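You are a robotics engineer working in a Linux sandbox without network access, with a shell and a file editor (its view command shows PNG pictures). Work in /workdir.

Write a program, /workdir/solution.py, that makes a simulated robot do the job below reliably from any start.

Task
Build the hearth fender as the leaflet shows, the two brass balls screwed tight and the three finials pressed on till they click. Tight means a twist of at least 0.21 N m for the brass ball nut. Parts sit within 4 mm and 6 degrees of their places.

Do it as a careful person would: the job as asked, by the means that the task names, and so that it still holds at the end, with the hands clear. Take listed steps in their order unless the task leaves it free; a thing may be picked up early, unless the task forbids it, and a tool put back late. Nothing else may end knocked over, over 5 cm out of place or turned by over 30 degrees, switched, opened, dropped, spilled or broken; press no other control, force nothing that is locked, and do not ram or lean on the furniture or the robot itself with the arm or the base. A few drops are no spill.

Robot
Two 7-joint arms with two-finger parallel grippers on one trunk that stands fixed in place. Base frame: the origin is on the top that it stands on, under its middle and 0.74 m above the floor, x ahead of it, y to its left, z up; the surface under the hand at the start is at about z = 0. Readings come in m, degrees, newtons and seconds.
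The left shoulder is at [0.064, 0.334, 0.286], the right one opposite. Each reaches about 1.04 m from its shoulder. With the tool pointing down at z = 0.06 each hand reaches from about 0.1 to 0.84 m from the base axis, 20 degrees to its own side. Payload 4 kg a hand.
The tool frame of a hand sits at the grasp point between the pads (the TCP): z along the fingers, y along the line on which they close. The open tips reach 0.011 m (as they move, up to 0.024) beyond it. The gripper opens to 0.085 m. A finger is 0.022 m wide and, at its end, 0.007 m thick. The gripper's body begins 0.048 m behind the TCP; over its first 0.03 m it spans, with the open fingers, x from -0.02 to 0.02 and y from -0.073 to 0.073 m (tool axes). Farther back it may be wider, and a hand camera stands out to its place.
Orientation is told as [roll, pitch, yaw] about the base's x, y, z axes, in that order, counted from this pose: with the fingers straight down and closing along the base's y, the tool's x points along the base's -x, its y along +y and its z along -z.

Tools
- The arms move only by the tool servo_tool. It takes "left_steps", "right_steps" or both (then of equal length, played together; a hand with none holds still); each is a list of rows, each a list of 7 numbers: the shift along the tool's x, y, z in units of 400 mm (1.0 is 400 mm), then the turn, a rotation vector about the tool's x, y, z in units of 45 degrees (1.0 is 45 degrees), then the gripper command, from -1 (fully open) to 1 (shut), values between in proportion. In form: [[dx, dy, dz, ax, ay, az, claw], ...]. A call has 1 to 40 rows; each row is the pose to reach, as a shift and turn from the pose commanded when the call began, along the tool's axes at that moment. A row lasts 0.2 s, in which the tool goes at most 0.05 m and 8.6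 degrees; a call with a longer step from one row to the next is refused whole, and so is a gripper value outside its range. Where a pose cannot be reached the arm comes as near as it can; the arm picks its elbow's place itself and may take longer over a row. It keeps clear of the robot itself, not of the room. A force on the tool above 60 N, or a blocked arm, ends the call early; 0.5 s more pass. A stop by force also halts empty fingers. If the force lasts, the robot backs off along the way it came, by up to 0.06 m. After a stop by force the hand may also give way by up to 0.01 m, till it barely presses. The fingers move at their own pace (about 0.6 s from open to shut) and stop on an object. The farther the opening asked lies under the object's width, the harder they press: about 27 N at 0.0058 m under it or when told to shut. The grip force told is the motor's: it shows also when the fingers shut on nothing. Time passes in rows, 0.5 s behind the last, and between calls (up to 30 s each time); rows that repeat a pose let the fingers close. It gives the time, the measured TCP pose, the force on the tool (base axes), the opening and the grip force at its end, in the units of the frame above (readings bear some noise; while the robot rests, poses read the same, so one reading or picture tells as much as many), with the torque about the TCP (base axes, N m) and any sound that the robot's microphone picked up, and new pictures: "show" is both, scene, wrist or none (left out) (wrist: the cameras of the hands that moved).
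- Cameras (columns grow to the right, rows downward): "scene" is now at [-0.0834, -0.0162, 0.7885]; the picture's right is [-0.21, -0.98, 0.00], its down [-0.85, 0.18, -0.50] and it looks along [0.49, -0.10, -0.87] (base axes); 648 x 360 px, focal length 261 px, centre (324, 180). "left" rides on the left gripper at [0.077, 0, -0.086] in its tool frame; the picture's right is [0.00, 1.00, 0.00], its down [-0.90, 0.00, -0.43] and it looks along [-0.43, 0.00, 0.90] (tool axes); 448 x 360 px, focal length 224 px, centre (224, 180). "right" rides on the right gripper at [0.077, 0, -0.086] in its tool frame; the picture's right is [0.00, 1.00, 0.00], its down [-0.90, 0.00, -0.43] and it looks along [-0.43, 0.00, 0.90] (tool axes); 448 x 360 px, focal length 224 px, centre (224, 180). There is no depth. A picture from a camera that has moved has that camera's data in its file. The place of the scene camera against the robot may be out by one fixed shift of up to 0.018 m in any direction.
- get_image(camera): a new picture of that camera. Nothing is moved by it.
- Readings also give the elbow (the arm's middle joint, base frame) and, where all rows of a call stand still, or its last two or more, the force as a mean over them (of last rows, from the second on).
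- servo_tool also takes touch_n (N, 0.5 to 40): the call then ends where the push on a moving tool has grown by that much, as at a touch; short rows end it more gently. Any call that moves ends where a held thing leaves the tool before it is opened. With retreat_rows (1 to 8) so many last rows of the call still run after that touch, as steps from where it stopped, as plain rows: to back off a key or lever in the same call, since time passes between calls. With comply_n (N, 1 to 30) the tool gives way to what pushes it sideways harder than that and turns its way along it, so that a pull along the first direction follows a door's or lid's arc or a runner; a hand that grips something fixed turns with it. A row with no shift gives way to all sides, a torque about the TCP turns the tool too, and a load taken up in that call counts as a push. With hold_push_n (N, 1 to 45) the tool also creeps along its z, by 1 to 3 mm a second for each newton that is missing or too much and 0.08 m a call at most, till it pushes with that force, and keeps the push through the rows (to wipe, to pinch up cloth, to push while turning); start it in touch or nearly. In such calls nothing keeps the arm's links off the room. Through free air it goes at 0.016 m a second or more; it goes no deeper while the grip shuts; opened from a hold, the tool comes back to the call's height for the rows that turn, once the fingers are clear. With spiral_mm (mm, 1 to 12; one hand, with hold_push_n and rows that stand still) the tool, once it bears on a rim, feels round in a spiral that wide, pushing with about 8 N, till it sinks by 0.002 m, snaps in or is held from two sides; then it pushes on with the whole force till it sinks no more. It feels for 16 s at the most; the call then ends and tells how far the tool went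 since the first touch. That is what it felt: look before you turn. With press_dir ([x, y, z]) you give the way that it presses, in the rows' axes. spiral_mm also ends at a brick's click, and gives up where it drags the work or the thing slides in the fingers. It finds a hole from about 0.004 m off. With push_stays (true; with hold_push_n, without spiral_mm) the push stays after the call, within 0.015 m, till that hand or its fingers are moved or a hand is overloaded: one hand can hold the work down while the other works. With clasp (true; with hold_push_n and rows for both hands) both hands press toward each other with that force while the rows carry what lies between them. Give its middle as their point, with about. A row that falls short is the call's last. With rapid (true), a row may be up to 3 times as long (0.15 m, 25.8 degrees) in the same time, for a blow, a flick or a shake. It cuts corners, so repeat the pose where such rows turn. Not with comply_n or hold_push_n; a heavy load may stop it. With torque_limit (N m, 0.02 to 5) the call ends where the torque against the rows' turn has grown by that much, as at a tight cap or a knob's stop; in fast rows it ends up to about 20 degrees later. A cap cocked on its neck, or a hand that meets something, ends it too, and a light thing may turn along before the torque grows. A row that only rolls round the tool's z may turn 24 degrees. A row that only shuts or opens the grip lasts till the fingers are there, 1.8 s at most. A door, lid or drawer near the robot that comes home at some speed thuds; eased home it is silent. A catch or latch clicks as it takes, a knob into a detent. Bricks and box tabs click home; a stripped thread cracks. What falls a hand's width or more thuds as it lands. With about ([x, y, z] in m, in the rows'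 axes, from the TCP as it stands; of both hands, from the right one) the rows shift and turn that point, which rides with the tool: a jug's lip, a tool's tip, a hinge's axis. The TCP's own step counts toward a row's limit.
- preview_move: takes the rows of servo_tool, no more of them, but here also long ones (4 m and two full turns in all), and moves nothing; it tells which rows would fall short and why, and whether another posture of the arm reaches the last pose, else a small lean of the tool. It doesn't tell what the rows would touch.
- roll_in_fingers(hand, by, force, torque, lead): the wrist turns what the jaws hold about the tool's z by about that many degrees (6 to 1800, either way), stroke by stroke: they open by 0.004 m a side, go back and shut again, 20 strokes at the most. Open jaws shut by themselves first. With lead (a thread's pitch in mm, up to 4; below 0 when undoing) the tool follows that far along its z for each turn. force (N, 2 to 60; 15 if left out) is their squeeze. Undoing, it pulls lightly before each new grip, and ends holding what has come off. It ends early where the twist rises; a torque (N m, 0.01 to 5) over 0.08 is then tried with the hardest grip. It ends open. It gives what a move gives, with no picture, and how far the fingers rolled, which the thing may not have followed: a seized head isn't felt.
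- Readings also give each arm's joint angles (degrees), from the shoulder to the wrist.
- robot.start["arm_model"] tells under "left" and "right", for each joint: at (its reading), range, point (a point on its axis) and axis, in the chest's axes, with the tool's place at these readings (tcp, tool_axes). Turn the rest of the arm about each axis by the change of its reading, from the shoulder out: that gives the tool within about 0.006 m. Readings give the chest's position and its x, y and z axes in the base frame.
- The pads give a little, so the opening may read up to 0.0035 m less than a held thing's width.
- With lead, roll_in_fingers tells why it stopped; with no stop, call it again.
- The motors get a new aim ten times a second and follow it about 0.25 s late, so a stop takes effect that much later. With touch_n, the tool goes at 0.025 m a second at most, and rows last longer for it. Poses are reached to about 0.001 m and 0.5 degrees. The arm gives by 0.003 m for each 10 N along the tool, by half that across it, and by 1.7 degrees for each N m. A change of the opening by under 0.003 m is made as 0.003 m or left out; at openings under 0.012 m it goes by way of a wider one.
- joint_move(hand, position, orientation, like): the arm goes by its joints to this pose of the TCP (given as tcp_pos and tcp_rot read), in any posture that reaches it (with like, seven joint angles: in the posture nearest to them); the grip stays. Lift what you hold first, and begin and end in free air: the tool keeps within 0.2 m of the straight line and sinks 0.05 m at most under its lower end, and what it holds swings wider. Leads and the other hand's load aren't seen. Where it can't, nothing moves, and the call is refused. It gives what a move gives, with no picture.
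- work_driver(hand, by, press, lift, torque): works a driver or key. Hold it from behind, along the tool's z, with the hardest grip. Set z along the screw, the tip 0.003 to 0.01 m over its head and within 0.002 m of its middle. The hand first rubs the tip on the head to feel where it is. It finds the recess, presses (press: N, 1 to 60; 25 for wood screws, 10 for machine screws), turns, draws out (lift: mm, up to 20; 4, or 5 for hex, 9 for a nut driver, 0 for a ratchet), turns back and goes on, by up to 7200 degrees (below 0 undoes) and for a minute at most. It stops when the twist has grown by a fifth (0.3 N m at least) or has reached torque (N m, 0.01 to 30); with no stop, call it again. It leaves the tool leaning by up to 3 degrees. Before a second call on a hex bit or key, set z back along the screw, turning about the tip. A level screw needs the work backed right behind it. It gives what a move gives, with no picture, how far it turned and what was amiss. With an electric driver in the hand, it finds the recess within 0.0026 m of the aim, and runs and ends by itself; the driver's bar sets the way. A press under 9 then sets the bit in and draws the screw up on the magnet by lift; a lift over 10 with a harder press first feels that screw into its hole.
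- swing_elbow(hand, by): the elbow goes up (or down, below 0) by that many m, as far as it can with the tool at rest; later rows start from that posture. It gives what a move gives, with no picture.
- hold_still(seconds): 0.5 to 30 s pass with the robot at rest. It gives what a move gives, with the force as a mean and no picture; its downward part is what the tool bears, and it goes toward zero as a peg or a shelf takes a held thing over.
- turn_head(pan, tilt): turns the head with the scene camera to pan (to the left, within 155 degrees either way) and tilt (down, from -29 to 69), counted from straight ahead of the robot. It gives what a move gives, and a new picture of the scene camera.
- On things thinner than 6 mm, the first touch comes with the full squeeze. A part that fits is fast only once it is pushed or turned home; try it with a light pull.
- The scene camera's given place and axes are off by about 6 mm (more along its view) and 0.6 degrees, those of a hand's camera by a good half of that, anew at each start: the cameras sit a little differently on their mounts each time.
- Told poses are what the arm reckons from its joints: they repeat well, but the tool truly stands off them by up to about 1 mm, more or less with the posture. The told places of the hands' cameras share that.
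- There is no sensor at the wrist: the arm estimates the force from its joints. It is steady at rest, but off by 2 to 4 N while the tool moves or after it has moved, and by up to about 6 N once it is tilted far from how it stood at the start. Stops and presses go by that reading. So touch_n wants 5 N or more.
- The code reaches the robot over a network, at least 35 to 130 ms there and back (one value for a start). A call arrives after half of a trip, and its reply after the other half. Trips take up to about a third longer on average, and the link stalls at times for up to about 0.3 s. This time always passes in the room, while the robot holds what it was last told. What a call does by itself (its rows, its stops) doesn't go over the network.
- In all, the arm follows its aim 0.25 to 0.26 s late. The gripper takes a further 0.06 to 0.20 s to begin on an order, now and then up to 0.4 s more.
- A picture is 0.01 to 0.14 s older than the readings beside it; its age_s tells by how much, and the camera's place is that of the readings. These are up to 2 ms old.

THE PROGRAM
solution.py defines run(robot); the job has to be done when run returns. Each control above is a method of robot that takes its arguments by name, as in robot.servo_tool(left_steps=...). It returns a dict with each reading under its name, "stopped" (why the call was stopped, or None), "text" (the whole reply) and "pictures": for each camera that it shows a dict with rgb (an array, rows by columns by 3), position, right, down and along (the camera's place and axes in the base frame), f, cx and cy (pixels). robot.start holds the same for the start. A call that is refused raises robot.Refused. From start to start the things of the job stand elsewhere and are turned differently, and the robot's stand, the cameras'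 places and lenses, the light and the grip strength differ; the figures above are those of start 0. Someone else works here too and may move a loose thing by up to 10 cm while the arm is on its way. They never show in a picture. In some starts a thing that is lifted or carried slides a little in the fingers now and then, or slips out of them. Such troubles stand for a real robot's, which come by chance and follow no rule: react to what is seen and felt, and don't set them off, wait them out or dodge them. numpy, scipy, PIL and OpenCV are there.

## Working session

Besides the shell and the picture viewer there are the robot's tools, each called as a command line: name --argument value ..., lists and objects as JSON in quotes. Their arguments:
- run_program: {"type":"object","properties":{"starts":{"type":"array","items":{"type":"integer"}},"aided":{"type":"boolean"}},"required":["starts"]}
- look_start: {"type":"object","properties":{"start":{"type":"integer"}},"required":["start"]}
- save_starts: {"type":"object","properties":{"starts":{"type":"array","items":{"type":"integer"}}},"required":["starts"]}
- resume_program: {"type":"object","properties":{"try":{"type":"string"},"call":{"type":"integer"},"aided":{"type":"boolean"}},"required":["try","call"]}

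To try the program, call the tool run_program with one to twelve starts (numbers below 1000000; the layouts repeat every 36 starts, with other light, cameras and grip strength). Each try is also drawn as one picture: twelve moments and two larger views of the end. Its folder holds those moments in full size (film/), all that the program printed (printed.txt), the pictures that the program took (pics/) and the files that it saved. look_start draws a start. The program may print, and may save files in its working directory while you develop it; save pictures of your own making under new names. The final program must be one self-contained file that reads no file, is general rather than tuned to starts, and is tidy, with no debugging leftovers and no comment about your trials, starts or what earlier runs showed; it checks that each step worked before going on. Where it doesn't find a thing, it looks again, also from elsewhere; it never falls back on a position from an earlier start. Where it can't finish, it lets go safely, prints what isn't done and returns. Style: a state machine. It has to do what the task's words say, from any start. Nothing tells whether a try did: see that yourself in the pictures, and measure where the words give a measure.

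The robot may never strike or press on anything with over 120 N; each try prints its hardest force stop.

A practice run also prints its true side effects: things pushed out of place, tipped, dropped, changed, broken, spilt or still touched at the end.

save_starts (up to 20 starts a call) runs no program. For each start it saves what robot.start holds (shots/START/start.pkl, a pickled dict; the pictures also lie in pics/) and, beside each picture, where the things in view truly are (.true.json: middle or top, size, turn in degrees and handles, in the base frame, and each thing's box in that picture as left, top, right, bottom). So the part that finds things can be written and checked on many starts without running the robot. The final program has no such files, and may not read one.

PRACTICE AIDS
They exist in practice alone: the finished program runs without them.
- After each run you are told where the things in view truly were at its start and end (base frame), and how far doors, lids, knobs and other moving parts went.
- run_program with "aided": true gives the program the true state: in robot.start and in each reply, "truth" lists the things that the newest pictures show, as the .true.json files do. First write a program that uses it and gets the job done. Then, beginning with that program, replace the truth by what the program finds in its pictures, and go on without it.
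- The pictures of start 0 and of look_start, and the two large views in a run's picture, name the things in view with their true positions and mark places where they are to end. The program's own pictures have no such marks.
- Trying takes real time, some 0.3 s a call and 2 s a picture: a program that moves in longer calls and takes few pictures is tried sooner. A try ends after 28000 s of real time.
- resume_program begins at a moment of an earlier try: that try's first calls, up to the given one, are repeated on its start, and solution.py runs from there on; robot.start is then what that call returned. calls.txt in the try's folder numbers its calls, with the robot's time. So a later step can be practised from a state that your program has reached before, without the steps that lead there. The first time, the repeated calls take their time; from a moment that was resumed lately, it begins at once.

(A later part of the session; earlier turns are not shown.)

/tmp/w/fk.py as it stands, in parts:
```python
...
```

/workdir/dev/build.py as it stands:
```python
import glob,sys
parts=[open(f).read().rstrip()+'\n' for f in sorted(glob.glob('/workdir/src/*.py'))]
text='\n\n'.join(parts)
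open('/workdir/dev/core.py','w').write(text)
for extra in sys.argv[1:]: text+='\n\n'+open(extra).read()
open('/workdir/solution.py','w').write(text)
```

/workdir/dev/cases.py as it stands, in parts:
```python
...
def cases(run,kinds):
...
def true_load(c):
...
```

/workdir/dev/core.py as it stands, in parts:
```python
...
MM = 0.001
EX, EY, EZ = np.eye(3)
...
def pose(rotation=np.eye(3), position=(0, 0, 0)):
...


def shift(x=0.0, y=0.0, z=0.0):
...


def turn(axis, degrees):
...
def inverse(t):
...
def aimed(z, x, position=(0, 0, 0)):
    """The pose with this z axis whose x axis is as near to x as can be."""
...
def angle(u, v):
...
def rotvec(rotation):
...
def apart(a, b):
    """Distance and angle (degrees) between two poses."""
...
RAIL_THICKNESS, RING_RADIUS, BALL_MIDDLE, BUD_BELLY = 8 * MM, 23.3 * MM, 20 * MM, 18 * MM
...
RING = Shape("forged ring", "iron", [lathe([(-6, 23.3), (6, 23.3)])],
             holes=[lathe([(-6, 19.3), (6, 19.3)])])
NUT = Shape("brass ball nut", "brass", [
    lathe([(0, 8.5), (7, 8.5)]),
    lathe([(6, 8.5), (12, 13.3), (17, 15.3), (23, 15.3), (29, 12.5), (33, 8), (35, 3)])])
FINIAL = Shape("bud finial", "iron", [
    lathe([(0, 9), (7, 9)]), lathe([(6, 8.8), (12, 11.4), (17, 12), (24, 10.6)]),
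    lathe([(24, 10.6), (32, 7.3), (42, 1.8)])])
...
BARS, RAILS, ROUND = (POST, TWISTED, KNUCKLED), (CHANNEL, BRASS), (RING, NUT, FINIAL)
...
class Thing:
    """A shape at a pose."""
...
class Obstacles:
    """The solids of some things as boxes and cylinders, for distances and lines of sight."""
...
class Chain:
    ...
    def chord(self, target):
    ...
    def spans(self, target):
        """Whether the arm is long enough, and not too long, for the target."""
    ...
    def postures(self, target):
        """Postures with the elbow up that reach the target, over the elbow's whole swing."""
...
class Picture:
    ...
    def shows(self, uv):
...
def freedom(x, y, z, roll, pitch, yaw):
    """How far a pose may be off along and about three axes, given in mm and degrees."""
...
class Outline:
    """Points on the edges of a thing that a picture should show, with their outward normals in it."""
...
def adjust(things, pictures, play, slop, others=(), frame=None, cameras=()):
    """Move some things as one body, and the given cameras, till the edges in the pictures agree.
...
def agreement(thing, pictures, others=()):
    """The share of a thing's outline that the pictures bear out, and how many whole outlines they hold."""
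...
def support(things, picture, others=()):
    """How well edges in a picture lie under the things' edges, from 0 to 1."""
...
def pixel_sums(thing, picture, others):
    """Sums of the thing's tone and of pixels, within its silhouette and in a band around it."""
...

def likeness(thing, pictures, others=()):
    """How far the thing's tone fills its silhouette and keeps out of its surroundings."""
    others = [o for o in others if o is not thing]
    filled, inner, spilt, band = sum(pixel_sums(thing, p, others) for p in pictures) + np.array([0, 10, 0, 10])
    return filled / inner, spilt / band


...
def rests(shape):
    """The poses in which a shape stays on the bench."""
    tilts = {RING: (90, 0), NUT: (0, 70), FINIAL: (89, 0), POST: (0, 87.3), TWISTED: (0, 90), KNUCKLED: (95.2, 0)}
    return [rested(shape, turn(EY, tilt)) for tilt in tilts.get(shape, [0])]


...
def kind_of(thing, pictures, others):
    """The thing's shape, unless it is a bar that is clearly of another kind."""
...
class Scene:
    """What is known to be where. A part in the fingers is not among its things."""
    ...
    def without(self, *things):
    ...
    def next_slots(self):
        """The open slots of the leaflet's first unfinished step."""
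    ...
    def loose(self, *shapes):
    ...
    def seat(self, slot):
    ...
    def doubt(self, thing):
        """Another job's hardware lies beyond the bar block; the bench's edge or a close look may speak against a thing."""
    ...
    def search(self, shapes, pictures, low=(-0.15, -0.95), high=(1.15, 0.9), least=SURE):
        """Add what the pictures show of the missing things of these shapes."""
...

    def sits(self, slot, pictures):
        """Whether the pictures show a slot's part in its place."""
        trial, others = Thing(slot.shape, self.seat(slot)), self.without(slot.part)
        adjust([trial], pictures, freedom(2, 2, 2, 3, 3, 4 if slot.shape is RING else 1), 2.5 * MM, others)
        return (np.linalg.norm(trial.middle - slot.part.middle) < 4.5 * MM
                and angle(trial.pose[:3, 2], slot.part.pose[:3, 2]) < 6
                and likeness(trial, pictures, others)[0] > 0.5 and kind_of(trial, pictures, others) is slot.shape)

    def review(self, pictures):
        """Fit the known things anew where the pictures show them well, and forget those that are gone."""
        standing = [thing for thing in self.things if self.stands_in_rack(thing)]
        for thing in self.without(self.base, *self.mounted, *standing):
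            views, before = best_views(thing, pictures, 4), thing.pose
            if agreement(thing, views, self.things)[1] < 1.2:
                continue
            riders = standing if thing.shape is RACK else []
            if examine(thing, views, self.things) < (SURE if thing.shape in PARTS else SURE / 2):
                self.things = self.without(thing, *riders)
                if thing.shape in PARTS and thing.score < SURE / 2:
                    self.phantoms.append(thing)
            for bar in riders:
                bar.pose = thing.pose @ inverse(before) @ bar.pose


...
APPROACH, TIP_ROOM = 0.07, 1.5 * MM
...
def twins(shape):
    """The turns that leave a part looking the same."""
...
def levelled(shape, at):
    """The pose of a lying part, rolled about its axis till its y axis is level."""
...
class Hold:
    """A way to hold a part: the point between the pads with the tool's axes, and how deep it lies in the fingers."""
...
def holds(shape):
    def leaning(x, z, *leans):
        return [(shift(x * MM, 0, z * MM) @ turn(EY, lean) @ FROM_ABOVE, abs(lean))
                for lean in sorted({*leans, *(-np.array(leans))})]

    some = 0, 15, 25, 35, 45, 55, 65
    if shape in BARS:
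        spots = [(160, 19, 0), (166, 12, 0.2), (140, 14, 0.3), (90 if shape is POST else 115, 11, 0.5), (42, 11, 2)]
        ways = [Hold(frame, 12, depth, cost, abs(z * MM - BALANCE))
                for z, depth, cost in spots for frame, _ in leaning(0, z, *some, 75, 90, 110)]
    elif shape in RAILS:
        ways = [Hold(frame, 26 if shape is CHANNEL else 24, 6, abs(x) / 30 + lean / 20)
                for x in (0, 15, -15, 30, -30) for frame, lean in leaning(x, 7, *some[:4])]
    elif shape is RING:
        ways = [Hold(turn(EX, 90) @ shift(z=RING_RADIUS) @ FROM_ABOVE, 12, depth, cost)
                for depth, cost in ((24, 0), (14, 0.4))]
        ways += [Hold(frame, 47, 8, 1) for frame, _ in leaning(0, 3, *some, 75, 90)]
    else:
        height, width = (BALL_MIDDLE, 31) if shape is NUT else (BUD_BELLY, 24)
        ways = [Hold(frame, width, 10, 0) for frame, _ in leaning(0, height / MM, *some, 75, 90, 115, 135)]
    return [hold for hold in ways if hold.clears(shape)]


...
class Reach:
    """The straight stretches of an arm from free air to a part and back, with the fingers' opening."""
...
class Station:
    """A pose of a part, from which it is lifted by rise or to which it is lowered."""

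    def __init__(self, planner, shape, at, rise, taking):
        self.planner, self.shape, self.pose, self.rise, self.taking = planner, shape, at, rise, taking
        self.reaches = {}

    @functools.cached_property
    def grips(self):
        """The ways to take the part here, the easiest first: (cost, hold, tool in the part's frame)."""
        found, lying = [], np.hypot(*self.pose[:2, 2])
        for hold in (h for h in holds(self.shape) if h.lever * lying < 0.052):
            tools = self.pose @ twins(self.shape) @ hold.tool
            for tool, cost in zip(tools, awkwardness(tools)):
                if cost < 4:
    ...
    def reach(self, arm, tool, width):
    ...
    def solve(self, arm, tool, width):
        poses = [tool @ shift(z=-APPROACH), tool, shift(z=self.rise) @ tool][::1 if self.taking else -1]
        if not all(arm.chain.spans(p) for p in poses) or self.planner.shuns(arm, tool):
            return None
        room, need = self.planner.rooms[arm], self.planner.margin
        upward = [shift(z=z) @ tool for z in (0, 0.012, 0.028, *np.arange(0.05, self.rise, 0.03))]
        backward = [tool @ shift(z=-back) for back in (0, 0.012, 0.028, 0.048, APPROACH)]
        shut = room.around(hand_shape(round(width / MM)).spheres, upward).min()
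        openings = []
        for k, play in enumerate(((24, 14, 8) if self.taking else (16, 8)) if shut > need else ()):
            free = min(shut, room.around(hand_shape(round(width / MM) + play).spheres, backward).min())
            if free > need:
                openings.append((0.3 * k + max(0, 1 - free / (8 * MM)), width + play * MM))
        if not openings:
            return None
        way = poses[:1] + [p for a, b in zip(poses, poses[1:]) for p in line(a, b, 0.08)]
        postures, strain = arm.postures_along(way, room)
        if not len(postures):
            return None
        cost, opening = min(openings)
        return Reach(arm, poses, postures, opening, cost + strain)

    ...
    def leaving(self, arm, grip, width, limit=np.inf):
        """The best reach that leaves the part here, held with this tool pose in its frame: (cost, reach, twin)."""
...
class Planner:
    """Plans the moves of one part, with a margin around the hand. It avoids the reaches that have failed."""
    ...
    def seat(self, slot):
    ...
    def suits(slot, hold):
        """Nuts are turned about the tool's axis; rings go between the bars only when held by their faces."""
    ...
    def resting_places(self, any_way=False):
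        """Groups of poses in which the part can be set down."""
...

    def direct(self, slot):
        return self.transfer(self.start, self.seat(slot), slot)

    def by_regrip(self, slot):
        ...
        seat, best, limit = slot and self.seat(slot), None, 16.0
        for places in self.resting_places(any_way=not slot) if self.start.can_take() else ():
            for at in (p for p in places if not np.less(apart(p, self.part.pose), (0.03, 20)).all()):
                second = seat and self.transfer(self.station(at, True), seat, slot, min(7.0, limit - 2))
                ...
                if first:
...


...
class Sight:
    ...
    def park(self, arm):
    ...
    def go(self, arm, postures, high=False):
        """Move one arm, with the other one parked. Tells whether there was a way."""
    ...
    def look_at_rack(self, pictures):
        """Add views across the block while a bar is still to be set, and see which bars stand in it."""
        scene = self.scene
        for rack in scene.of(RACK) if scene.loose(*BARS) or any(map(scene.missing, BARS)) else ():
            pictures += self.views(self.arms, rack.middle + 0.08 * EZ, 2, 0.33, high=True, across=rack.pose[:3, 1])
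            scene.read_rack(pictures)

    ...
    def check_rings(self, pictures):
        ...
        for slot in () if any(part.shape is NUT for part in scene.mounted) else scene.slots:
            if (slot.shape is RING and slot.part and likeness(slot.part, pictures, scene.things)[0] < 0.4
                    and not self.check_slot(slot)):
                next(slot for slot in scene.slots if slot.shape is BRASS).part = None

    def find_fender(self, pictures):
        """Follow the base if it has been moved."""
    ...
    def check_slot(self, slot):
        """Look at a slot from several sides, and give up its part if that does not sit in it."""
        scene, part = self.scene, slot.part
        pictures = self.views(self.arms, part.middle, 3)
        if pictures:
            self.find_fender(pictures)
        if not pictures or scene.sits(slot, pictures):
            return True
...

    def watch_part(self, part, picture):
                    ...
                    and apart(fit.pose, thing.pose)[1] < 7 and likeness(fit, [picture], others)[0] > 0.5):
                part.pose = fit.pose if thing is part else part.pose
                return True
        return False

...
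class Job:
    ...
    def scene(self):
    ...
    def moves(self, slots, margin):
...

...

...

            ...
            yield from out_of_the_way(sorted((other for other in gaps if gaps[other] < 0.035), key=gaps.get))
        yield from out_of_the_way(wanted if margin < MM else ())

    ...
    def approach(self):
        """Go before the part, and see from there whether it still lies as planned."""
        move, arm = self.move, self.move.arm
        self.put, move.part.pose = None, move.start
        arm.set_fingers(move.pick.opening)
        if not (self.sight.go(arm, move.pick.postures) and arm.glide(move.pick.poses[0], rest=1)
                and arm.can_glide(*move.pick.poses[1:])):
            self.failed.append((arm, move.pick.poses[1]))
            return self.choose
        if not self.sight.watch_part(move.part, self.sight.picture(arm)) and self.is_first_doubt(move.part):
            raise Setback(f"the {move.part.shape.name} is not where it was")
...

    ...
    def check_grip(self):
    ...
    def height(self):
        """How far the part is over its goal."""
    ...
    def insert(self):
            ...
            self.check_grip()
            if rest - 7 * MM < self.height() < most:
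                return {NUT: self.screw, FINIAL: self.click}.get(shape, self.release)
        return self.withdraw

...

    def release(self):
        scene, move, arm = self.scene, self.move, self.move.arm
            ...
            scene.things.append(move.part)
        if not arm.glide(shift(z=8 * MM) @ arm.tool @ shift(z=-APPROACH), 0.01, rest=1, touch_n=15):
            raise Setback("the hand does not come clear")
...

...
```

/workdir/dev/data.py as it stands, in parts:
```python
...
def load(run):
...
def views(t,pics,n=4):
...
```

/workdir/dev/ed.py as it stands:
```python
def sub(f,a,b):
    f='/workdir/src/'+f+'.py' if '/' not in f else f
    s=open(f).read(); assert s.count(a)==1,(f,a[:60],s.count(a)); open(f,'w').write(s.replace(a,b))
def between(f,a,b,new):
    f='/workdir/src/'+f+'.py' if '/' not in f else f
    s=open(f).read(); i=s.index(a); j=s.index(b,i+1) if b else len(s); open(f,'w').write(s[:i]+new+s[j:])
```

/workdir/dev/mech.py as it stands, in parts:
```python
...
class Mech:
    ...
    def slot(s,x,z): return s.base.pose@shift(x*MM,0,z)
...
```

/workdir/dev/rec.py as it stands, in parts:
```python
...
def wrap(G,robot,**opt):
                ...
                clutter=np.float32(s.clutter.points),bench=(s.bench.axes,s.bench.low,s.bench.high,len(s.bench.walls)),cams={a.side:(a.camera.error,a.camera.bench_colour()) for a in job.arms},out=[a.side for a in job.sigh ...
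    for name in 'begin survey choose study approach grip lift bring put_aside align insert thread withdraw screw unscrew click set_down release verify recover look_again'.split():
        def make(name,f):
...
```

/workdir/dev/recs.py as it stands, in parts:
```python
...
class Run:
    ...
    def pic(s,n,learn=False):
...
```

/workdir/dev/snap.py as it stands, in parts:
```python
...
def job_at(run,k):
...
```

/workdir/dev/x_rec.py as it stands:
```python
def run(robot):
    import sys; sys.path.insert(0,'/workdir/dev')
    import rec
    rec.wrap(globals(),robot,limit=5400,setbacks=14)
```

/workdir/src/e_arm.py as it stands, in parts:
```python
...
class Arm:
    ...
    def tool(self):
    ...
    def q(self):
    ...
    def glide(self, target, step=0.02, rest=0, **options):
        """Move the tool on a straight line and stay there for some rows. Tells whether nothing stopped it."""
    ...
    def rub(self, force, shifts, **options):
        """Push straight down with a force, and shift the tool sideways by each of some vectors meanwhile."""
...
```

```bash
cd /workdir && cat > /tmp/w/piv.py <<'EOF'
import sys; sys.path[:0]=['/workdir/dev']
from cases import *
import glob,time
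np.set_printoptions(precision=2,suppress=True,linewidth=200)
out=[]
for run in sys.argv[2:]:
  for c in cases(run,['load']):
    sh=SH[c['load'][0]]
    if sh not in BARS: continue
    x=true_load(c); p=c['R'].pic(c['n']); tool=c['tool']; load=c['load'][1]; T=c['T']
    # hold point: axis point nearest to tool's z=6mm
    a=load[:3,2]; hp=load[:3,3]+a*((np.array([0,0,0.006])-load[:3,3])@a)
    res=[]
    for pv in range(-18,19,3):
      for sl in (0,-7):
        h=Thing(sh,tool@shift(*hp)@turn(EY,pv)@shift(*-hp)@load@shift(z=sl*MM))
        adjust([h],[p],freedom(0.5,0.6,0.5,0.4,1.0,0.5) if 0 else freedom(0.6,0.6,2,0.4,1,0.5),2*MM,T,tool@shift(*hp)@pose(aimed(a,np.cross(EY,a))[:3,:3]))
        o=Outline(h,p,Obstacles(T))
        res.append((pv,sl,np.degrees(rotvec((inverse(tool)@h.pose)[:3,:3]@load[:3,:3].T))[1],support([h],p,T),len(o.points),*pixel_sums(h,p,T),agreement(h,[p],T)[0]))
    res=np.array(res); h0=Thing(sh,tool@load)
    e=None if x is None else tool[:3,:3].T@(x['centre']-h0.middle)*1000
    endon=angle(h0.pose[:3,2],p.eye-h0.pose[:3,3])
    out.append(dict(run=run,n=c['n'],shape=sh.name,res=res,e=e,tilt=x and x['tilt'],endon=endon,bel=angle(h0.pose[:3,2],EZ)))
    b=res[res[:,3].argmax()]; z=res[res[:,0]==0]; z=z[z[:,3].argmax()]
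    print(run[-3:],c['n'],sh.name[:4],'endon %.0f'%endon,'true',None if e is None else e.round(1),x and x['tilt'],'| zero',z[1:5],'| best',b[:5],flush=True)
pickle.dump(out,open(sys.argv[1],'wb'))
EOF
(time python3 /tmp/w/piv.py /tmp/w/pivA.pkl 020_start141 020_start121 020_start131 020_start116 020_start108 020_start113 > /tmp/w/pivA.txt) 2>&1 | grep real & python3 /tmp/w/piv.py /tmp/w/pivB.pkl 020_start117 020_start125 020_start129 020_start136 020_start137 017_start86 > /tmp/w/pivB.txt; wait; cat /tmp/w/pivA.txt /tmp/w/pivB.txt | sed 's/  */ /g'
```

```text
real	0m44.284s
141 99 coll endon 7 true [-5.4 0.3 0.4] 5 | zero [-7. -0.09 0.39 55. ] | best [-9. -7. -8.58 0.72 39. ]
141 146 coll endon 7 true [-10.9 -0.2 -3.1] 13 | zero [ 0. -0.22 0.26 51. ] | best [-9. -7. -8.08 0.52 41. ]
141 198 coll endon 7 true [-12.4 0.3 -3.8] 15 | zero [ 0. 0.11 0.31 59. ] | best [-9. 0. -9.5 0.44 35. ]
141 240 coll endon 7 true [-11.7 -0.4 -4.4] 15 | zero [ 0. 0.1 0.32 59. ] | best [-18. -7. -18.06 0.52 38. ]
141 283 coll endon 7 true [-12. 0.3 -4.4] 15 | zero [-7. 0.07 0.18 51. ] | best [-9. -7. -9.66 0.37 36. ]
141 325 coll endon 7 true [-14.1 0.3 -6.5] 19 | zero [ 0. -0.17 0.28 53. ] | best [-6. 0. -6.61 0.47 45. ]
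121 93 coll endon 1 true [-0.9 0.5 0.7] 0 | zero [-7. -0.78 0.69 32. ] | best [ 0. -7. -0.78 0.69 32. ]
121 129 coll endon 35 true [ 2.9 0.4 -1.3] 0 | zero [ 0. 0.52 0.74 383. ] | best [ 0. 0. 0.52 0.74 383. ]
121 167 knuc endon 23 true [ 1.5 -0.4 -2.2] 94 | zero [ 0. -0.1 0.76 243. ] | best [ 3. 0. 1.36 0.79 236. ]
121 198 knuc endon 11 true [ 2.6 0.2 -2.3] 0 | zero [ 0. -0.31 0.57 189. ] | best [ -3. 0. -2.17 0.65 202. ]
121 237 twis endon 6 true [0.4 0.3 0.5] 0 | zero [ 0. -0.63 0.65 39. ] | best [ 0. 0. -0.63 0.65 39. ]
121 274 twis endon 7 true [-1.5 -0. -0.2] 1 | zero [-7. 0.55 0.59 55. ] | best [-3. -7. -2.14 0.61 58. ]
131 85 coll endon 7 true [-1.9 0.3 -1.6] 1 | zero [-7. -0.29 0.61 49. ] | best [ 0. -7. -0.29 0.61 49. ]
131 118 coll endon 3 true [-1.3 -0.2 -0.9] 0 | zero [-7. 0.04 0.68 33. ] | best [ 0. -7. 0.04 0.68 33. ]
131 149 knuc endon 72 true [-1.8 -0.6 -2.2] 1 | zero [ 0. 0.54 0.83 313. ] | best [ 0. 0. 0.54 0.83 313. ]
131 182 twis endon 7 true [-2.3 0.3 -0.7] 0 | zero [ 0. -0.44 0.48 35. ] | best [ 0. 0. -0.44 0.48 35. ]
131 216 twis endon 2 true [-1. 0.1 -1.1] 0 | zero [-7. -0.27 0.54 40. ] | best [ 3. -7. 2.52 0.69 37. ]
116 87 coll endon 27 true [-0.2 0.2 0.4] 0 | zero [ -7. -0.91 0.58 322. ] | best [ -3. -7. -3.31 0.61 318. ]
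116 120 coll endon 3 true [ 0.8 -0.2 0.9] 0 | zero [-7. 0.71 0.71 39. ] | best [ 0. -7. 0.71 0.71 39. ]
116 154 knuc endon 40 true [2.6 0.1 0.9] 95 | zero [ 0. -0.7 0.7 187. ] | best [ 0. 0. -0.7 0.7 187. ]
116 176 knuc endon 12 true [ 1.2 -0.6 -2.4] 1 | zero [ 0. 0.28 0.64 214. ] | best [ 0. 0. 0.28 0.64 214. ]
116 220 twis endon 7 true [-0.6 0.1 0.1] 1 | zero [ 0. -0.99 0.57 48. ] | best [ 0. 0. -0.99 0.57 48. ]
116 252 twis endon 2 true [-0.1 -0.1 0.2] 0 | zero [-7. -1.19 0.67 42. ] | best [-3. -7. -1.34 0.67 43. ]
108 96 coll endon 17 true [-0.2 0.6 0.5] 0 | zero [ 0. 0.01 0.73 127. ] | best [ 0. 0. 0.01 0.73 127. ]
108 129 coll endon 17 true [-0.1 0.6 0.3] 1 | zero [ 0. -0.11 0.76 155. ] | best [ 0. 0. -0.11 0.76 155. ]
108 163 knuc endon 28 true [ 2.2 0.1 -0.9] 96 | zero [ 0. -0.36 0.77 154. ] | best [ 0. 0. -0.36 0.77 154. ]
108 190 knuc endon 5 true [ 0.3 -0. 0. ] 0 | zero [-7. -0.15 0.45 96. ] | best [12. 0. 12.35 0.52 34. ]
108 224 twis endon 17 true [-1.5 -0.3 -0. ] 1 | zero [ 0. -0.69 0.64 150. ] | best [ 0. 0. -0.69 0.64 150. ]
108 258 twis endon 17 true [-0.6 -0.3 -0.5] 0 | zero [ 0. 0.1 0.64 160. ] | best [ 0. 0. 0.1 0.64 160. ]
113 105 coll endon 17 true [ 1. -0.7 -0.1] 1 | zero [ 0. -0.82 0.78 178. ] | best [ 0. 0. -0.82 0.78 178. ]
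113 142 coll endon 17 true [ 1.3 -0. -0.1] 0 | zero [ 0. -0.39 0.76 178. ] | best [ 0. 0. -0.39 0.76 178. ]
113 184 knuc endon 109 true [-0.9 -0.4 -0. ] 94 | zero [ 0. 0.19 0.74 101. ] | best [-3. 0. -3.07 0.76 92. ]
113 211 knuc endon 51 true [ 0.9 -0.2 1.1] 0 | zero [ -7. 0.85 0.55 258. ] | best [ -6. -7. -4.71 0.65 240. ]
113 244 twis endon 18 true [-2.5 0.4 0.3] 0 | zero [ 0. -0.23 0.63 189. ] | best [ 0. 0. -0.23 0.63 189. ]
113 276 twis endon 17 true [ 0.1 0.1 -0.4] 1 | zero [ 0. -1.13 0.6 177. ] | best [ 6. 0. 7.1 0.64 204. ]
117 92 coll endon 17 true [ 1.9 -0.4 0.5] 0 | zero [ 0. 0.32 0.71 198. ] | best [ 0. 0. 0.32 0.71 198. ]
117 123 coll endon 17 true [ 1.1 -0.5 0. ] 0 | zero [ 0. 0.58 0.74 198. ] | best [ -3. 0. -0.05 0.75 200. ]
117 161 knuc endon 24 true [ 0.1 -0.1 2. ] 0 | zero [ 0. -0.65 0.59 158. ] | best [-18. 0. -18.01 0.64 157. ]
117 189 knuc endon 17 true [ 1.4 -0.4 -0. ] 0 | zero [ -7. 0.27 0.75 177. ] | best [ -3. 0. 0.38 0.81 187. ]
117 221 twis endon 17 true [ 1.3 -0.1 0.2] 1 | zero [ 0. -0.01 0.68 193. ] | best [ 0. 0. -0.01 0.68 193. ]
117 255 twis endon 17 true [ 1.7 -0.2 0. ] 0 | zero [ 0. -0.09 0.64 185. ] | best [ -9. 0. -8.09 0.65 145. ]
125 95 coll endon 17 true [-1.8 0.1 0.4] 0 | zero [ 0. 0.19 0.77 188. ] | best [ 0. 0. 0.19 0.77 188. ]
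125 127 coll endon 17 true [-1. -0.8 0.1] 1 | zero [ 0. -0.43 0.68 169. ] | best [ 0. 0. -0.43 0.68 169. ]
125 159 knuc endon 17 true [ 0.3 -0.3 -0. ] 0 | zero [ 0. 0.15 0.76 171. ] | best [ -3. 0. -0.21 0.82 174. ]
125 193 twis endon 17 true [-0.4 0.1 0.2] 1 | zero [ 0. 0.29 0.71 186. ] | best [ 0. 0. 0.29 0.71 186. ]
125 226 twis endon 17 true [-1.1 0.3 0.5] 1 | zero [ 0. 0.19 0.68 188. ] | best [ 3. 0. 0.4 0.69 189. ]
129 97 coll endon 17 true [ 3. -0.4 0.4] 1 | zero [ 0. 0.9 0.74 171. ] | best [ -3. 0. -0.15 0.79 170. ]
129 128 coll endon 17 true [ 2.1 0.1 -0.5] 1 | zero [ 0. 0.3 0.68 173. ] | best [ -3. 0. -0.16 0.68 172. ]
129 159 knuc endon 44 true [-0.2 0.4 0.5] 0 | zero [ 0. -0.66 0.71 230. ] | best [ -3. 0. -2.12 0.76 212. ]
129 171 knuc endon 45 true [-0.3 0.6 0.9] 0 | zero [ -7. -1.21 0.77 240. ] | best [ -3. 0. -1.5 0.78 237. ]
129 203 knuc endon 17 true [ 0.1 0.4 -0.7] 1 | zero [ 0. -0.51 0.72 152. ] | best [ 0. 0. -0.51 0.72 152. ]
129 236 twis endon 17 true [-2.2 -0.4 0.6] 0 | zero [ 0. -0.96 0.7 170. ] | best [ 0. 0. -0.96 0.7 170. ]
129 279 twis endon 17 true [-2.6 1.3 -0.2] 1 | zero [ 0. -1.74 0.62 165. ] | best [ -9. 0. -9.07 0.62 127. ]
136 88 coll endon 17 true [-0.6 -0. 0.1] 0 | zero [ 0. -0.02 0.76 179. ] | best [ -3. 0. -0.89 0.77 178. ]
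136 122 coll endon 17 true [ 1.2 -0.3 0.4] 0 | zero [ 0. -0.06 0.78 167. ] | best [ 3. 0. 0.13 0.79 171. ]
136 157 knuc endon 50 true [-0.7 -0.2 -0.8] 0 | zero [ 0. -1.82 0.78 257. ] | best [ 0. 0. -1.82 0.78 257. ]
136 188 knuc endon 18 true [ 0.7 -0.7 -0.7] 1 | zero [ 0. 0.78 0.76 159. ] | best [ 0. 0. 0.78 0.76 159. ]
136 222 twis endon 17 true [1.9 0.2 0.5] 1 | zero [ 0. -0.15 0.68 171. ] | best [ 0. 0. -0.15 0.68 171. ]
136 256 twis endon 18 true [-0.2 0.2 0.3] 1 | zero [ 0. 0.11 0.6 213. ] | best [ 3. 0. 1.6 0.61 219. ]
137 88 coll endon 17 true [-0.2 -0.5 1.3] 0 | zero [ 0. -0.2 0.74 181. ] | best [ -3. 0. -1.13 0.77 170. ]
137 123 coll endon 17 true [-0.1 -0.7 0.1] 0 | zero [ 0. 0.23 0.82 168. ] | best [ 0. 0. 0.23 0.82 168. ]
137 156 twis endon 17 true [-1.1 0.8 -1.1] 1 | zero [ -7. -1.89 0.61 150. ] | best [ 0. -7. -1.89 0.61 150. ]
137 190 twis endon 17 true [-2.3 0.5 -0.1] 1 | zero [ 0. -1.41 0.61 169. ] | best [ 3. 0. 0.62 0.64 177. ]
137 279 knuc endon 30 true [0.7 0.8 1.1] 0 | zero [ 0. 0.04 0.74 237. ] | best [ 6. 0. 5.85 0.74 241. ]
137 310 knuc endon 17 true [ 1.4 0.9 -1.4] 0 | zero [ 0. 0.12 0.81 160. ] | best [ 3. 0. 0.23 0.81 160. ]
```

```bash
cd /workdir && cat > /tmp/w/pre.py <<'EOF'
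import re,glob,numpy as np
np.set_printoptions(precision=1,suppress=True,linewidth=200)
rows=[]
for f in sorted(glob.glob('/workdir/runs/0[12][07]_*/log.txt')):
    if '/010_' in f: continue
    lean=None
    for l in open(f):
        if l.startswith('  move'): lean=int(re.search(r'lean (\d+)',l).group(1))
        if l.startswith('  pre bud finial') and ' err ' in l:
            v=[np.array(eval(x)) for x in re.findall(r'\[[^\]]*\]',l)]
            mid,z,like,mv,rot,err=v[:6]
            if np.linalg.norm(err)<8 and abs(z[2])<0.5: rows.append((lean,err@z-mv[2],err@z,z[2]))
R=np.array(rows); print(len(R))
for lo,hi in((0,30),(30,50),(50,90)):
    s=R[(R[:,0]>=lo)&(R[:,0]<hi)]; print(lo,hi,len(s),'before rms',np.sqrt((s[:,1]**2).mean()) if len(s) else 0,'after',np.sqrt((s[:,2]**2).mean()) if len(s) else 0); print(s[:,1]); print(s[:,2])
EOF
python3 /tmp/w/pre.py; grep -h "TRUE side bud" runs/020*/log.txt | awk '{print $7,$8,$9,$11,$13}' | tr '\n' ';'
```

```text
30
0 30 12 before rms 1.0320215598523124 after 1.4962403438841858
[ 0.1  0.1 -1.2 -0.5  0.1  1.3 -2.3 -0.4 -0.2 -1.7 -1.1 -0.1]
[-1.4  0.4 -0.8 -2.4  2.2  1.1 -2.6 -2.1 -0.5 -0.5 -0.8 -0.1]
30 50 17 before rms 1.4082863178136669 after 2.379962876625946
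[-1.2 -1.7 -2.  -0.1  3.9  0.7 -1.   0.1 -0.7  0.2 -0.6  0.3 -0.2  2.6  0.1 -0.6 -0.8]
[-2.  -1.7 -4.2  4.8  3.9  0.2 -1.4 -0.2  0.2 -3.3  0.6 -1.9  0.9  3.6 -1.2 -1.4  0.2]
50 90 1 before rms 0.33599999999999963 after 2.1359999999999997
[0.3]
[2.1]
[-0.1, -0.1, 0.2] 0 0;[-1.4, 0.5, -0.1] 1 0;[0.4, 0.1, 0.2] 89 89;[1.1, -0.2, -0.2] 3 0;[2.6, -0.5, -3.5] 1 0;[3.0, -1.2, -2.6] 3 0;[3.6, -0.7, -2.8] 87 89;[-3.8, -0.9, 3.2] 14 0;[-0.0, -0.7, -0.0] 11 0;[1.1, -0.8, 1.0] 87 89;[-2.8, 0.5, 2.4] 86 89;[0.4, 0.2, 1.5] 93 89;[2.8, 0.5, 0.5] 89 89;[1.7, -0.2, -0.5] 1 0;[0.1, 0.3, 0.4] 1 0;[-0.4, -0.5, -0.9] 2 0;[2.0, -0.9, -0.9] 1 0;[2.1, 0.4, -2.5] 1 0;[0.5, 0.5, 0.3] 0 0;[1.3, 0.6, -1.1] 1 0;[0.5, 0.3, -0.7] 1 0;[1.5, 0.0, 2.7] 1 0;[0.7, -0.3, -1.3] 5 0;[-0.6, -0.8, 2.0] 1 0;[-0.4, -0.9, -2.0] 1 0;[-0.2, 0.5, 0.3] 3 0;[-0.0, 0.1, 0.0] 90 89;[0.7, 0.1, 0.5] 5 0;[1.2, 0.4, -0.8] 2 0;[1.4, -0.7, -0.2] 0 0;
```

```bash
cd /workdir && cat > /tmp/w/e4.py <<'EOF'
import sys; sys.path[:0]=['/workdir/dev']
from ed import *
# shorter back-off at the end of the reach
sub('f_plans','''        poses = [tool @ shift(z=-APPROACH), tool, shift(z=self.rise) @ tool][::1 if self.taking else -1]
''','''        back = APPROACH if arm.chain.spans(tool @ shift(z=-APPROACH - 0.01)) else 0.038
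        top = shift(*self.rise * EZ + self.aside) @ tool
        poses = [tool @ shift(z=-back), tool, top][::1 if self.taking else -1]
''')
sub('f_plans','''        upward = [shift(z=z) @ tool for z in (0, 0.012, 0.028, *np.arange(0.05, self.rise, 0.03))]
        backward = [tool @ shift(z=-back) for back in (0, 0.012, 0.028, 0.048, APPROACH)]
''','''        upward = [between(tool, top, z / self.rise) for z in (0, 0.012, 0.028, *np.arange(0.05, self.rise, 0.03))]
        backward = [tool @ shift(z=-z) for z in (0, 0.012, 0.028, 0.048, back)]
''')
sub('f_plans','''        return Reach(arm, poses, postures, opening, cost + strain)''','''        return Reach(arm, poses, postures, opening, cost + strain + (back < APPROACH))''')
sub('f_plans','''    """A pose of a part, from which it is lifted by rise or to which it is lowered."""

    def __init__(self, planner, shape, at, rise, taking):
        self.planner, self.shape, self.pose, self.rise, self.taking = planner, shape, at, rise, taking
        self.reaches = {}
''','''    """A pose of a part, from which it is lifted by rise or to which it is lowered, maybe from aside."""

    def __init__(self, planner, shape, at, rise, taking, aside=0.0):
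        self.planner, self.shape, self.pose, self.rise, self.taking = planner, shape, at, rise, taking
        self.aside, self.reaches = aside, {}
''')
sub('f_plans','''            for at in (p for p in places if not np.less(apart(p, self.part.pose), (0.03, 20)).all()):''',
'''            for at in (p for p in places if not np.less(apart(p, self.part.pose), (0.06, 20 if slot else 200)).all()):''')
sub('f_plans','''    def direct(self, slot):''','''    def tipping(self, hold):
        """A bench pose to which the upright bar in the fingers can be tipped over its foot, and the reach for it."""
        arm, = self.arms
        pivot = inverse(hold.tool) @ hold.frame
        swivelled = max((pivot @ turn(EY, degrees) @ inverse(pivot) @ arm.load.pose for degrees in (90, -90)),
                        key=lambda load: load[2, 2])
        length = np.linalg.norm((arm.load.pose - pivot)[:3, 3])
        for at in (p for places in self.resting_places() for p in places if p[2, 2] < 0.5):
            station = Station(self, self.part.shape, levelled(self.part.shape, at), length + 0.04, False, -length * at[:3, 2])
            found = station.leaving(arm, inverse(swivelled), hold.width, 5)
            if found:
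                return station.pose, found[1]
        return None, None

    def direct(self, slot):''')
sub('f_plans','''        height, width = (BALL_MIDDLE, 31) if shape is NUT else (BUD_BELLY, 24)
        ways = [Hold(frame, width, 10, 0) for''','''        height, width, depth = (BALL_MIDDLE, 31, 10) if shape is NUT else (BUD_BELLY, 24, 8)
        ways = [Hold(frame, width, depth, 0) for''')
sub('c3_search','FINIAL: (89, 0),','FINIAL: (104, 0, 89),')
sub('h_job','''wanted if margin < MM else ())''','''wanted if margin < MM and self.detours == 1 else ())''')
sub('h_job','''        move, arm = self.move, self.move.arm
        planner = Planner(self.scene, [arm], arm.held, self.failed, MM)
        places = itertools.chain''','''        move, arm = self.move, self.move.arm
        planner = Planner(self.scene, [arm], arm.held, self.failed, MM)
        if move.part.shape in BARS and move.tries:
            lying, put = planner.tipping(move.hold)
            if put and self.sight.go(arm, put.postures):
                move.goal, move.slot, self.put, self.twin = lying, None, put, np.eye(4)
                return self.tip_over
        places = itertools.chain''')
sub('h_job','''    def release(self):''','''    def tip_over(self):
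        """Stand a bar that goes into no hole on the bench, and lay it down; it swivels between the pads."""
        arm, (upright, lying, _) = self.move.arm, self.put.poses
        arm.glide(shift(z=-0.07) @ upright, 0.004, touch_n=7)
        for share in (0.6, 0.9):
            arm.rub(6, np.linspace(0, share, 30)[:, None] * (lying - arm.tool)[:3, 3])
        arm.glide(lying, 0.004, touch_n=9)
        self.check_grip()
        return self.release

    def release(self):''')
sub('h_job','''            if rest - 7 * MM < self.height() < most:
                return {NUT: self.screw, FINIAL: self.click}.get(shape, self.release)
''','''            if self.height() < rest - 7 * MM:
                break       # it has gone down beside its place
            if self.height() < most:
                return {NUT: self.screw, FINIAL: self.click}.get(shape, self.release)
''')
sub('h_job','''        if not arm.glide(shift(z=8 * MM) @ arm.tool @ shift(z=-APPROACH), 0.01, rest=1, touch_n=15):''',
'''        back = inverse(self.put.poses[1]) @ self.put.poses[2]
        if not arm.glide(shift(z=8 * MM) @ arm.tool @ back, 0.01, rest=1, touch_n=15):''')
# sits
between('d_scene','    def sits(self','    def review','''    def shows(self, part, pictures, benefit):
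        """Whether a part's tone fills the pixels that tell; so many of them are given to it, or taken from it."""
        others = [thing for thing in self.things if np.linalg.norm(thing.middle - part.middle) > 5 * MM]
        filled, pixels, _, _ = sum(pixel_sums(part, picture, others) for picture in pictures)
        return filled + benefit > 0.5 * pixels

    def sits(self, slot, pictures, benefit=-5):
        """Whether the pictures show a slot's part in its place."""
        trial, others = Thing(slot.shape, self.seat(slot)), self.without(slot.part)
        adjust([trial], pictures, freedom(2, 2, 2, 3, 3, 4 if slot.shape is RING else 1), 2.5 * MM, others)
        return (np.linalg.norm(trial.middle - slot.part.middle) < 4.5 * MM
                and angle(trial.pose[:3, 2], slot.part.pose[:3, 2]) < 6
                and self.shows(trial, pictures, benefit) and kind_of(trial, pictures, others) is slot.shape)

''')
sub('g_sight','''            if (slot.shape is RING and slot.part and likeness(slot.part, pictures, scene.things)[0] < 0.4
                    and not self.check_slot(slot)):''','''            if slot.shape is RING and slot.part and not (scene.shows(slot.part, pictures, 0) or self.check_slot(slot)):''')
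sub('g_sight','''        pictures = self.views(self.arms, part.middle, 3)
        if pictures:
            self.find_fender(pictures)
        if not pictures or scene.sits(slot, pictures):''','''        pictures = self.views(self.arms, part.middle, 3, dip=50)
        if pictures:
            self.find_fender(pictures)
        if not pictures or scene.sits(slot, pictures, benefit=20):''')
sub('g_sight','''                part.pose = fit.pose if thing is part else part.pose
''','''                if thing is part:       # a finial is seen here at a grazing angle, and has been studied before
                    part.pose = between(part.pose, fit.pose, 0.4 if part.shape is FINIAL else 1)
''')
EOF
python3 /tmp/w/e4.py && python3 dev/build.py dev/x_rec.py && grep -n "sits" runs/020_start137/log.txt | tail -12; grep -n "def _(f,self,slot,pics)" dev/rec.py
```

```text
493:  sits 2 True [0.92, 0.13] err [1.4, 2.2, 0.5]
539:  sits 5 True [0.94, 0.11] err [0.4, 1.2, 0.0]
586:  sits 6 True [0.63, 0.41] err [1.0, -1.1, 0.3]
633:  sits 7 True [0.96, 0.05] err [0.9, -0.2, 0.3]
679:  sits 8 True [0.7, 0.31] err [0.1, -2.1, 0.3]
731:  sits 9 True [0.96, 0.11] err [0.2, 0.8, 0.3]
786:  sits 10 True [0.92, 0.16] err [1.9, 0.0, 0.0]
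1078:  sits 6 False [0.0, 0.0] err [0.5, 0.9, 0.3]
1085:  sits 7 False [0.0, 0.0] err [0.0, 0.5, 0.3]
1092:  sits 8 False [0.0, 0.0] err [0.6, -2.4, 0.3]
1099:  sits 9 False [0.0, 0.0] err [0.0, -1.0, 0.3]
1374:  sits 7 True [0.95, 0.02] err [1.0, 2.1, 0.3]
132:    def _(f,self,slot,pics):
```

```bash
cd /workdir && cat > /tmp/w/e5.py <<'EOF'
import sys; sys.path[:0]=['/workdir/dev']
from ed import *
between('d_scene','    def shows(self, part','    def sits(self','')
sub('d_scene','self.shows(trial, pictures, benefit)','fills(trial, pictures, others, benefit)')
sub('g_sight','''        scene = self.scene
        for slot in () if any(part.shape is NUT for part in scene.mounted) else scene.slots:
            if slot.shape is RING and slot.part and not (scene.shows(slot.part, pictures, 0) or self.check_slot(slot)):''',
'''        scene = self.scene
        rings = [slot for slot in scene.slots if slot.shape is RING and slot.part]
        for slot in () if any(part.shape is NUT for part in scene.mounted) else rings:
            if not (fills(slot.part, pictures, scene.without(slot.part), 0) or self.check_slot(slot)):''')
sub('c2_fitting','def likeness(thing','''def fills(thing, pictures, others, benefit):
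    """Whether the thing's tone fills the pixels that tell, with so many of them given to it as a benefit of doubt."""
    filled, pixels, _, _ = sum(pixel_sums(thing, picture, others) for picture in pictures)
    return filled + benefit > pixels / 2


def likeness(thing''')
sub('/workdir/dev/rec.py','def _(f,self,slot,pics):\n        s=f(self,slot,pics);','def _(f,self,slot,pics,**k):\n        s=f(self,slot,pics,**k);')
sub('/workdir/dev/rec.py','set_down release','set_down tip_over release')
EOF
python3 /tmp/w/e5.py && python3 dev/build.py dev/x_rec.py && cat > /tmp/w/st.py <<'EOF'
import sys; sys.path[:0]=['/workdir/dev']
from cases import *
for run in sys.argv[1:]:
  for c in cases(run,['sits']):
    R=c['R']
    for k,e,col in zip(('left','right'),c['errors'],c['colours']): R.cams[k].error=e; R.cams[k].bench_colour=lambda col=col:col
    sc=Scene(R.bench); sc.things=c['T']
    for slot,i in zip(sc.slots,c['slots']): slot.part=None if i is None else sc.things[i]
    P=[R.pic(n) for n in c['pics']]; slot=sc.slots[c['slot']]
    s=sum(pixel_sums(slot.part,p,sc.without(slot.part)) for p in P)
    print(run,c['n'],c['slot'],len(P),sc.sits(slot,P),sc.sits(slot,P,20),s[:2].round(),[round(angle(p.eye-slot.part.middle,EZ)) for p in P])
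EOF
python3 /tmp/w/st.py 020_start137
```

```text
020_start137 102 0 2 True True [592. 620.] [18, 30]
020_start137 135 1 2 True True [868. 968.] [18, 45]
020_start137 168 3 2 True True [492. 541.] [18, 45]
020_start137 212 4 2 True True [ 923. 1015.] [19, 30]
020_start137 322 2 2 True True [719. 774.] [18, 45]
020_start137 351 5 2 True True [3294. 3506.] [30, 30]
020_start137 382 6 2 True True [17. 17.] [21, 44]
020_start137 412 7 2 True True [226. 226.] [22, 30]
020_start137 441 8 2 True True [23. 23.] [21, 44]
020_start137 476 9 2 True True [325. 327.] [23, 30]
020_start137 514 10 2 True True [7717. 8394.] [21, 29]
020_start137 710 6 3 False True [0. 0.] [30, 30, 45]
020_start137 716 7 3 False True [0. 0.] [30, 45, 30]
020_start137 722 8 3 False True [0. 0.] [30, 31, 45]
020_start137 728 9 3 False True [0. 0.] [30, 45, 30]
020_start137 919 7 2 True True [225. 226.] [22, 30]
```

```bash
cd /workdir && (python3 /tmp/w/fk.py 020_start131 > /tmp/w/f131.txt 2>&1 & python3 /tmp/w/fk.py 020_start121 > /tmp/w/f121.txt 2>&1; wait); tail -n 8 /tmp/w/f131.txt /tmp/w/f121.txt
```

```text
==> /tmp/w/f131.txt <==
                                  ~~~~~~~~~~^^
  File "/workdir/dev/core.py", line 2028, in sweep
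    arm.camera.learn(picture)
    ~~~~~~~~~~~~~~~~^^^^^^^^^
  File "/workdir/dev/core.py", line 452, in learn
    uv = picture.project(patch.reshape(-1, 3))
         ^^^^^^^^^^^^^^^
AttributeError: 'P' object has no attribute 'project'

==> /tmp/w/f121.txt <==
Step 6: a brass rail is in place
Step 7: a brass ball nut is in place
Step 7: a brass ball nut is in place
Step 8: a bud finial is in place
Step 8: a bud finial is in place
Step 8: a bud finial is in place
The fender is built.
551 998.1000238577561
```

```bash
cd /workdir && grep -v "^ " /tmp/w/f131.txt | head -20; cat > /tmp/w/far2.py <<'EOF'
import sys; sys.path[:0]=['/workdir/dev']
from snap import *
np.set_printoptions(precision=3,suppress=True,linewidth=150)
job=job_at('020_start131',-1); sc=job.scene
for a in job.arms: job.sight.park(a)
print([(s.shape.name,s.at[0,3]) for s in sc.next_slots],[(t.shape.name,t.middle,t.pose[2,2]) for t in sc.loose()])
slot=sc.next_slots[0]; part=sc.loose(slot.shape)[0]
p=Planner(sc,job.arms,part,[]); st=p.seat(slot); hold=[h for h in holds(NUT) if p.suits(slot,h)][0]
print(st.pose[:3,3],st.rise)
for arm in job.arms:
    tool=st.pose@hold.tool
    for z in (0,0.02,0.038,0.045,0.07):
        t=shift(z=z)@tool; q=arm.chain.postures(t)
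        print(arm.side,z,arm.chain.spans(t),np.linalg.norm(arm.chain.chord(t)),arm.chain.upper+arm.chain.fore,len(q),np.degrees(q[len(q)//2]).round() if len(q) else '')
    print([st.reach(arm,st.pose@tw@hold.tool,hold.width) is not None for tw in twins(NUT)[::3]])
print(np.degrees(arm.chain.limits).T)
EOF
python3 /tmp/w/far2.py
```

```text
Step 2: a collared post is in place
Step 2: a collared post is in place
Step 3: a knuckled bar is in place
Step 3: a twisted bar is in place
Step 3: a twisted bar is in place
Step 4: a channel rail is in place
Step 5: a forged ring is in place
Step 5: a forged ring is in place
Step 5: a forged ring is in place
Step 5: a forged ring is in place
Step 6: a brass rail is in place
Step 7: a brass ball nut is in place
Traceback (most recent call last):
AttributeError: 'P' object has no attribute 'project'
[('brass ball nut', np.float64(0.12))] [('bud finial', array([0.326, 0.153, 0.012]), np.float64(0.017451451930679256)), ('bud finial', array([0.061, 0.066, 0.012]), np.float64(0.01745319984481048)), ('bud finial', array([ 0.229, -0.051,  0.012]), np.float64(0.017452985881070054)), ('brass ball nut', array([ 0.35 , -0.099,  0.015]), np.float64(0.24453065995466344))]
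[ 0.65  -0.014  0.198] 0.04500000000000001
left 0 True 0.7296148455485448 0.7351316796255873 49 [  39.   69.   93.   16.   94. -111.  -21.]
left 0.02 False 0.736842821587361 0.7351316796255873 0 
left 0.038 False 0.7437478823612345 0.7351316796255873 0 
left 0.045 False 0.7465331505196667 0.7351316796255873 0 
left 0.07 False 0.7569254559894357 0.7351316796255873 0 
[False, False, False, False, False, False, False, False]
right 0 True 0.7164730958886815 0.7352043638094756 49 [  18.   71.  -94.   25.  -95. -109.  -45.]
right 0.02 True 0.7238323111387105 0.7352043638094756 49 [  20.   69.  -93.   19.  -94. -111.  -41.]
right 0.038 True 0.7308603015713007 0.7352043638094756 45 [  24.   67.  -92.   11.  -93. -112.  -37.]
right 0.045 False 0.7336944946934834 0.7352043638094756 0 
right 0.07 False 0.7442660871211618 0.7352043638094756 0 
[False, False, False, False, False, False, False, False]
[[-175. -126. -175.    2. -175. -117. -175.]
 [ 175.  126.  175.  145.  175.  117.  175.]]
```

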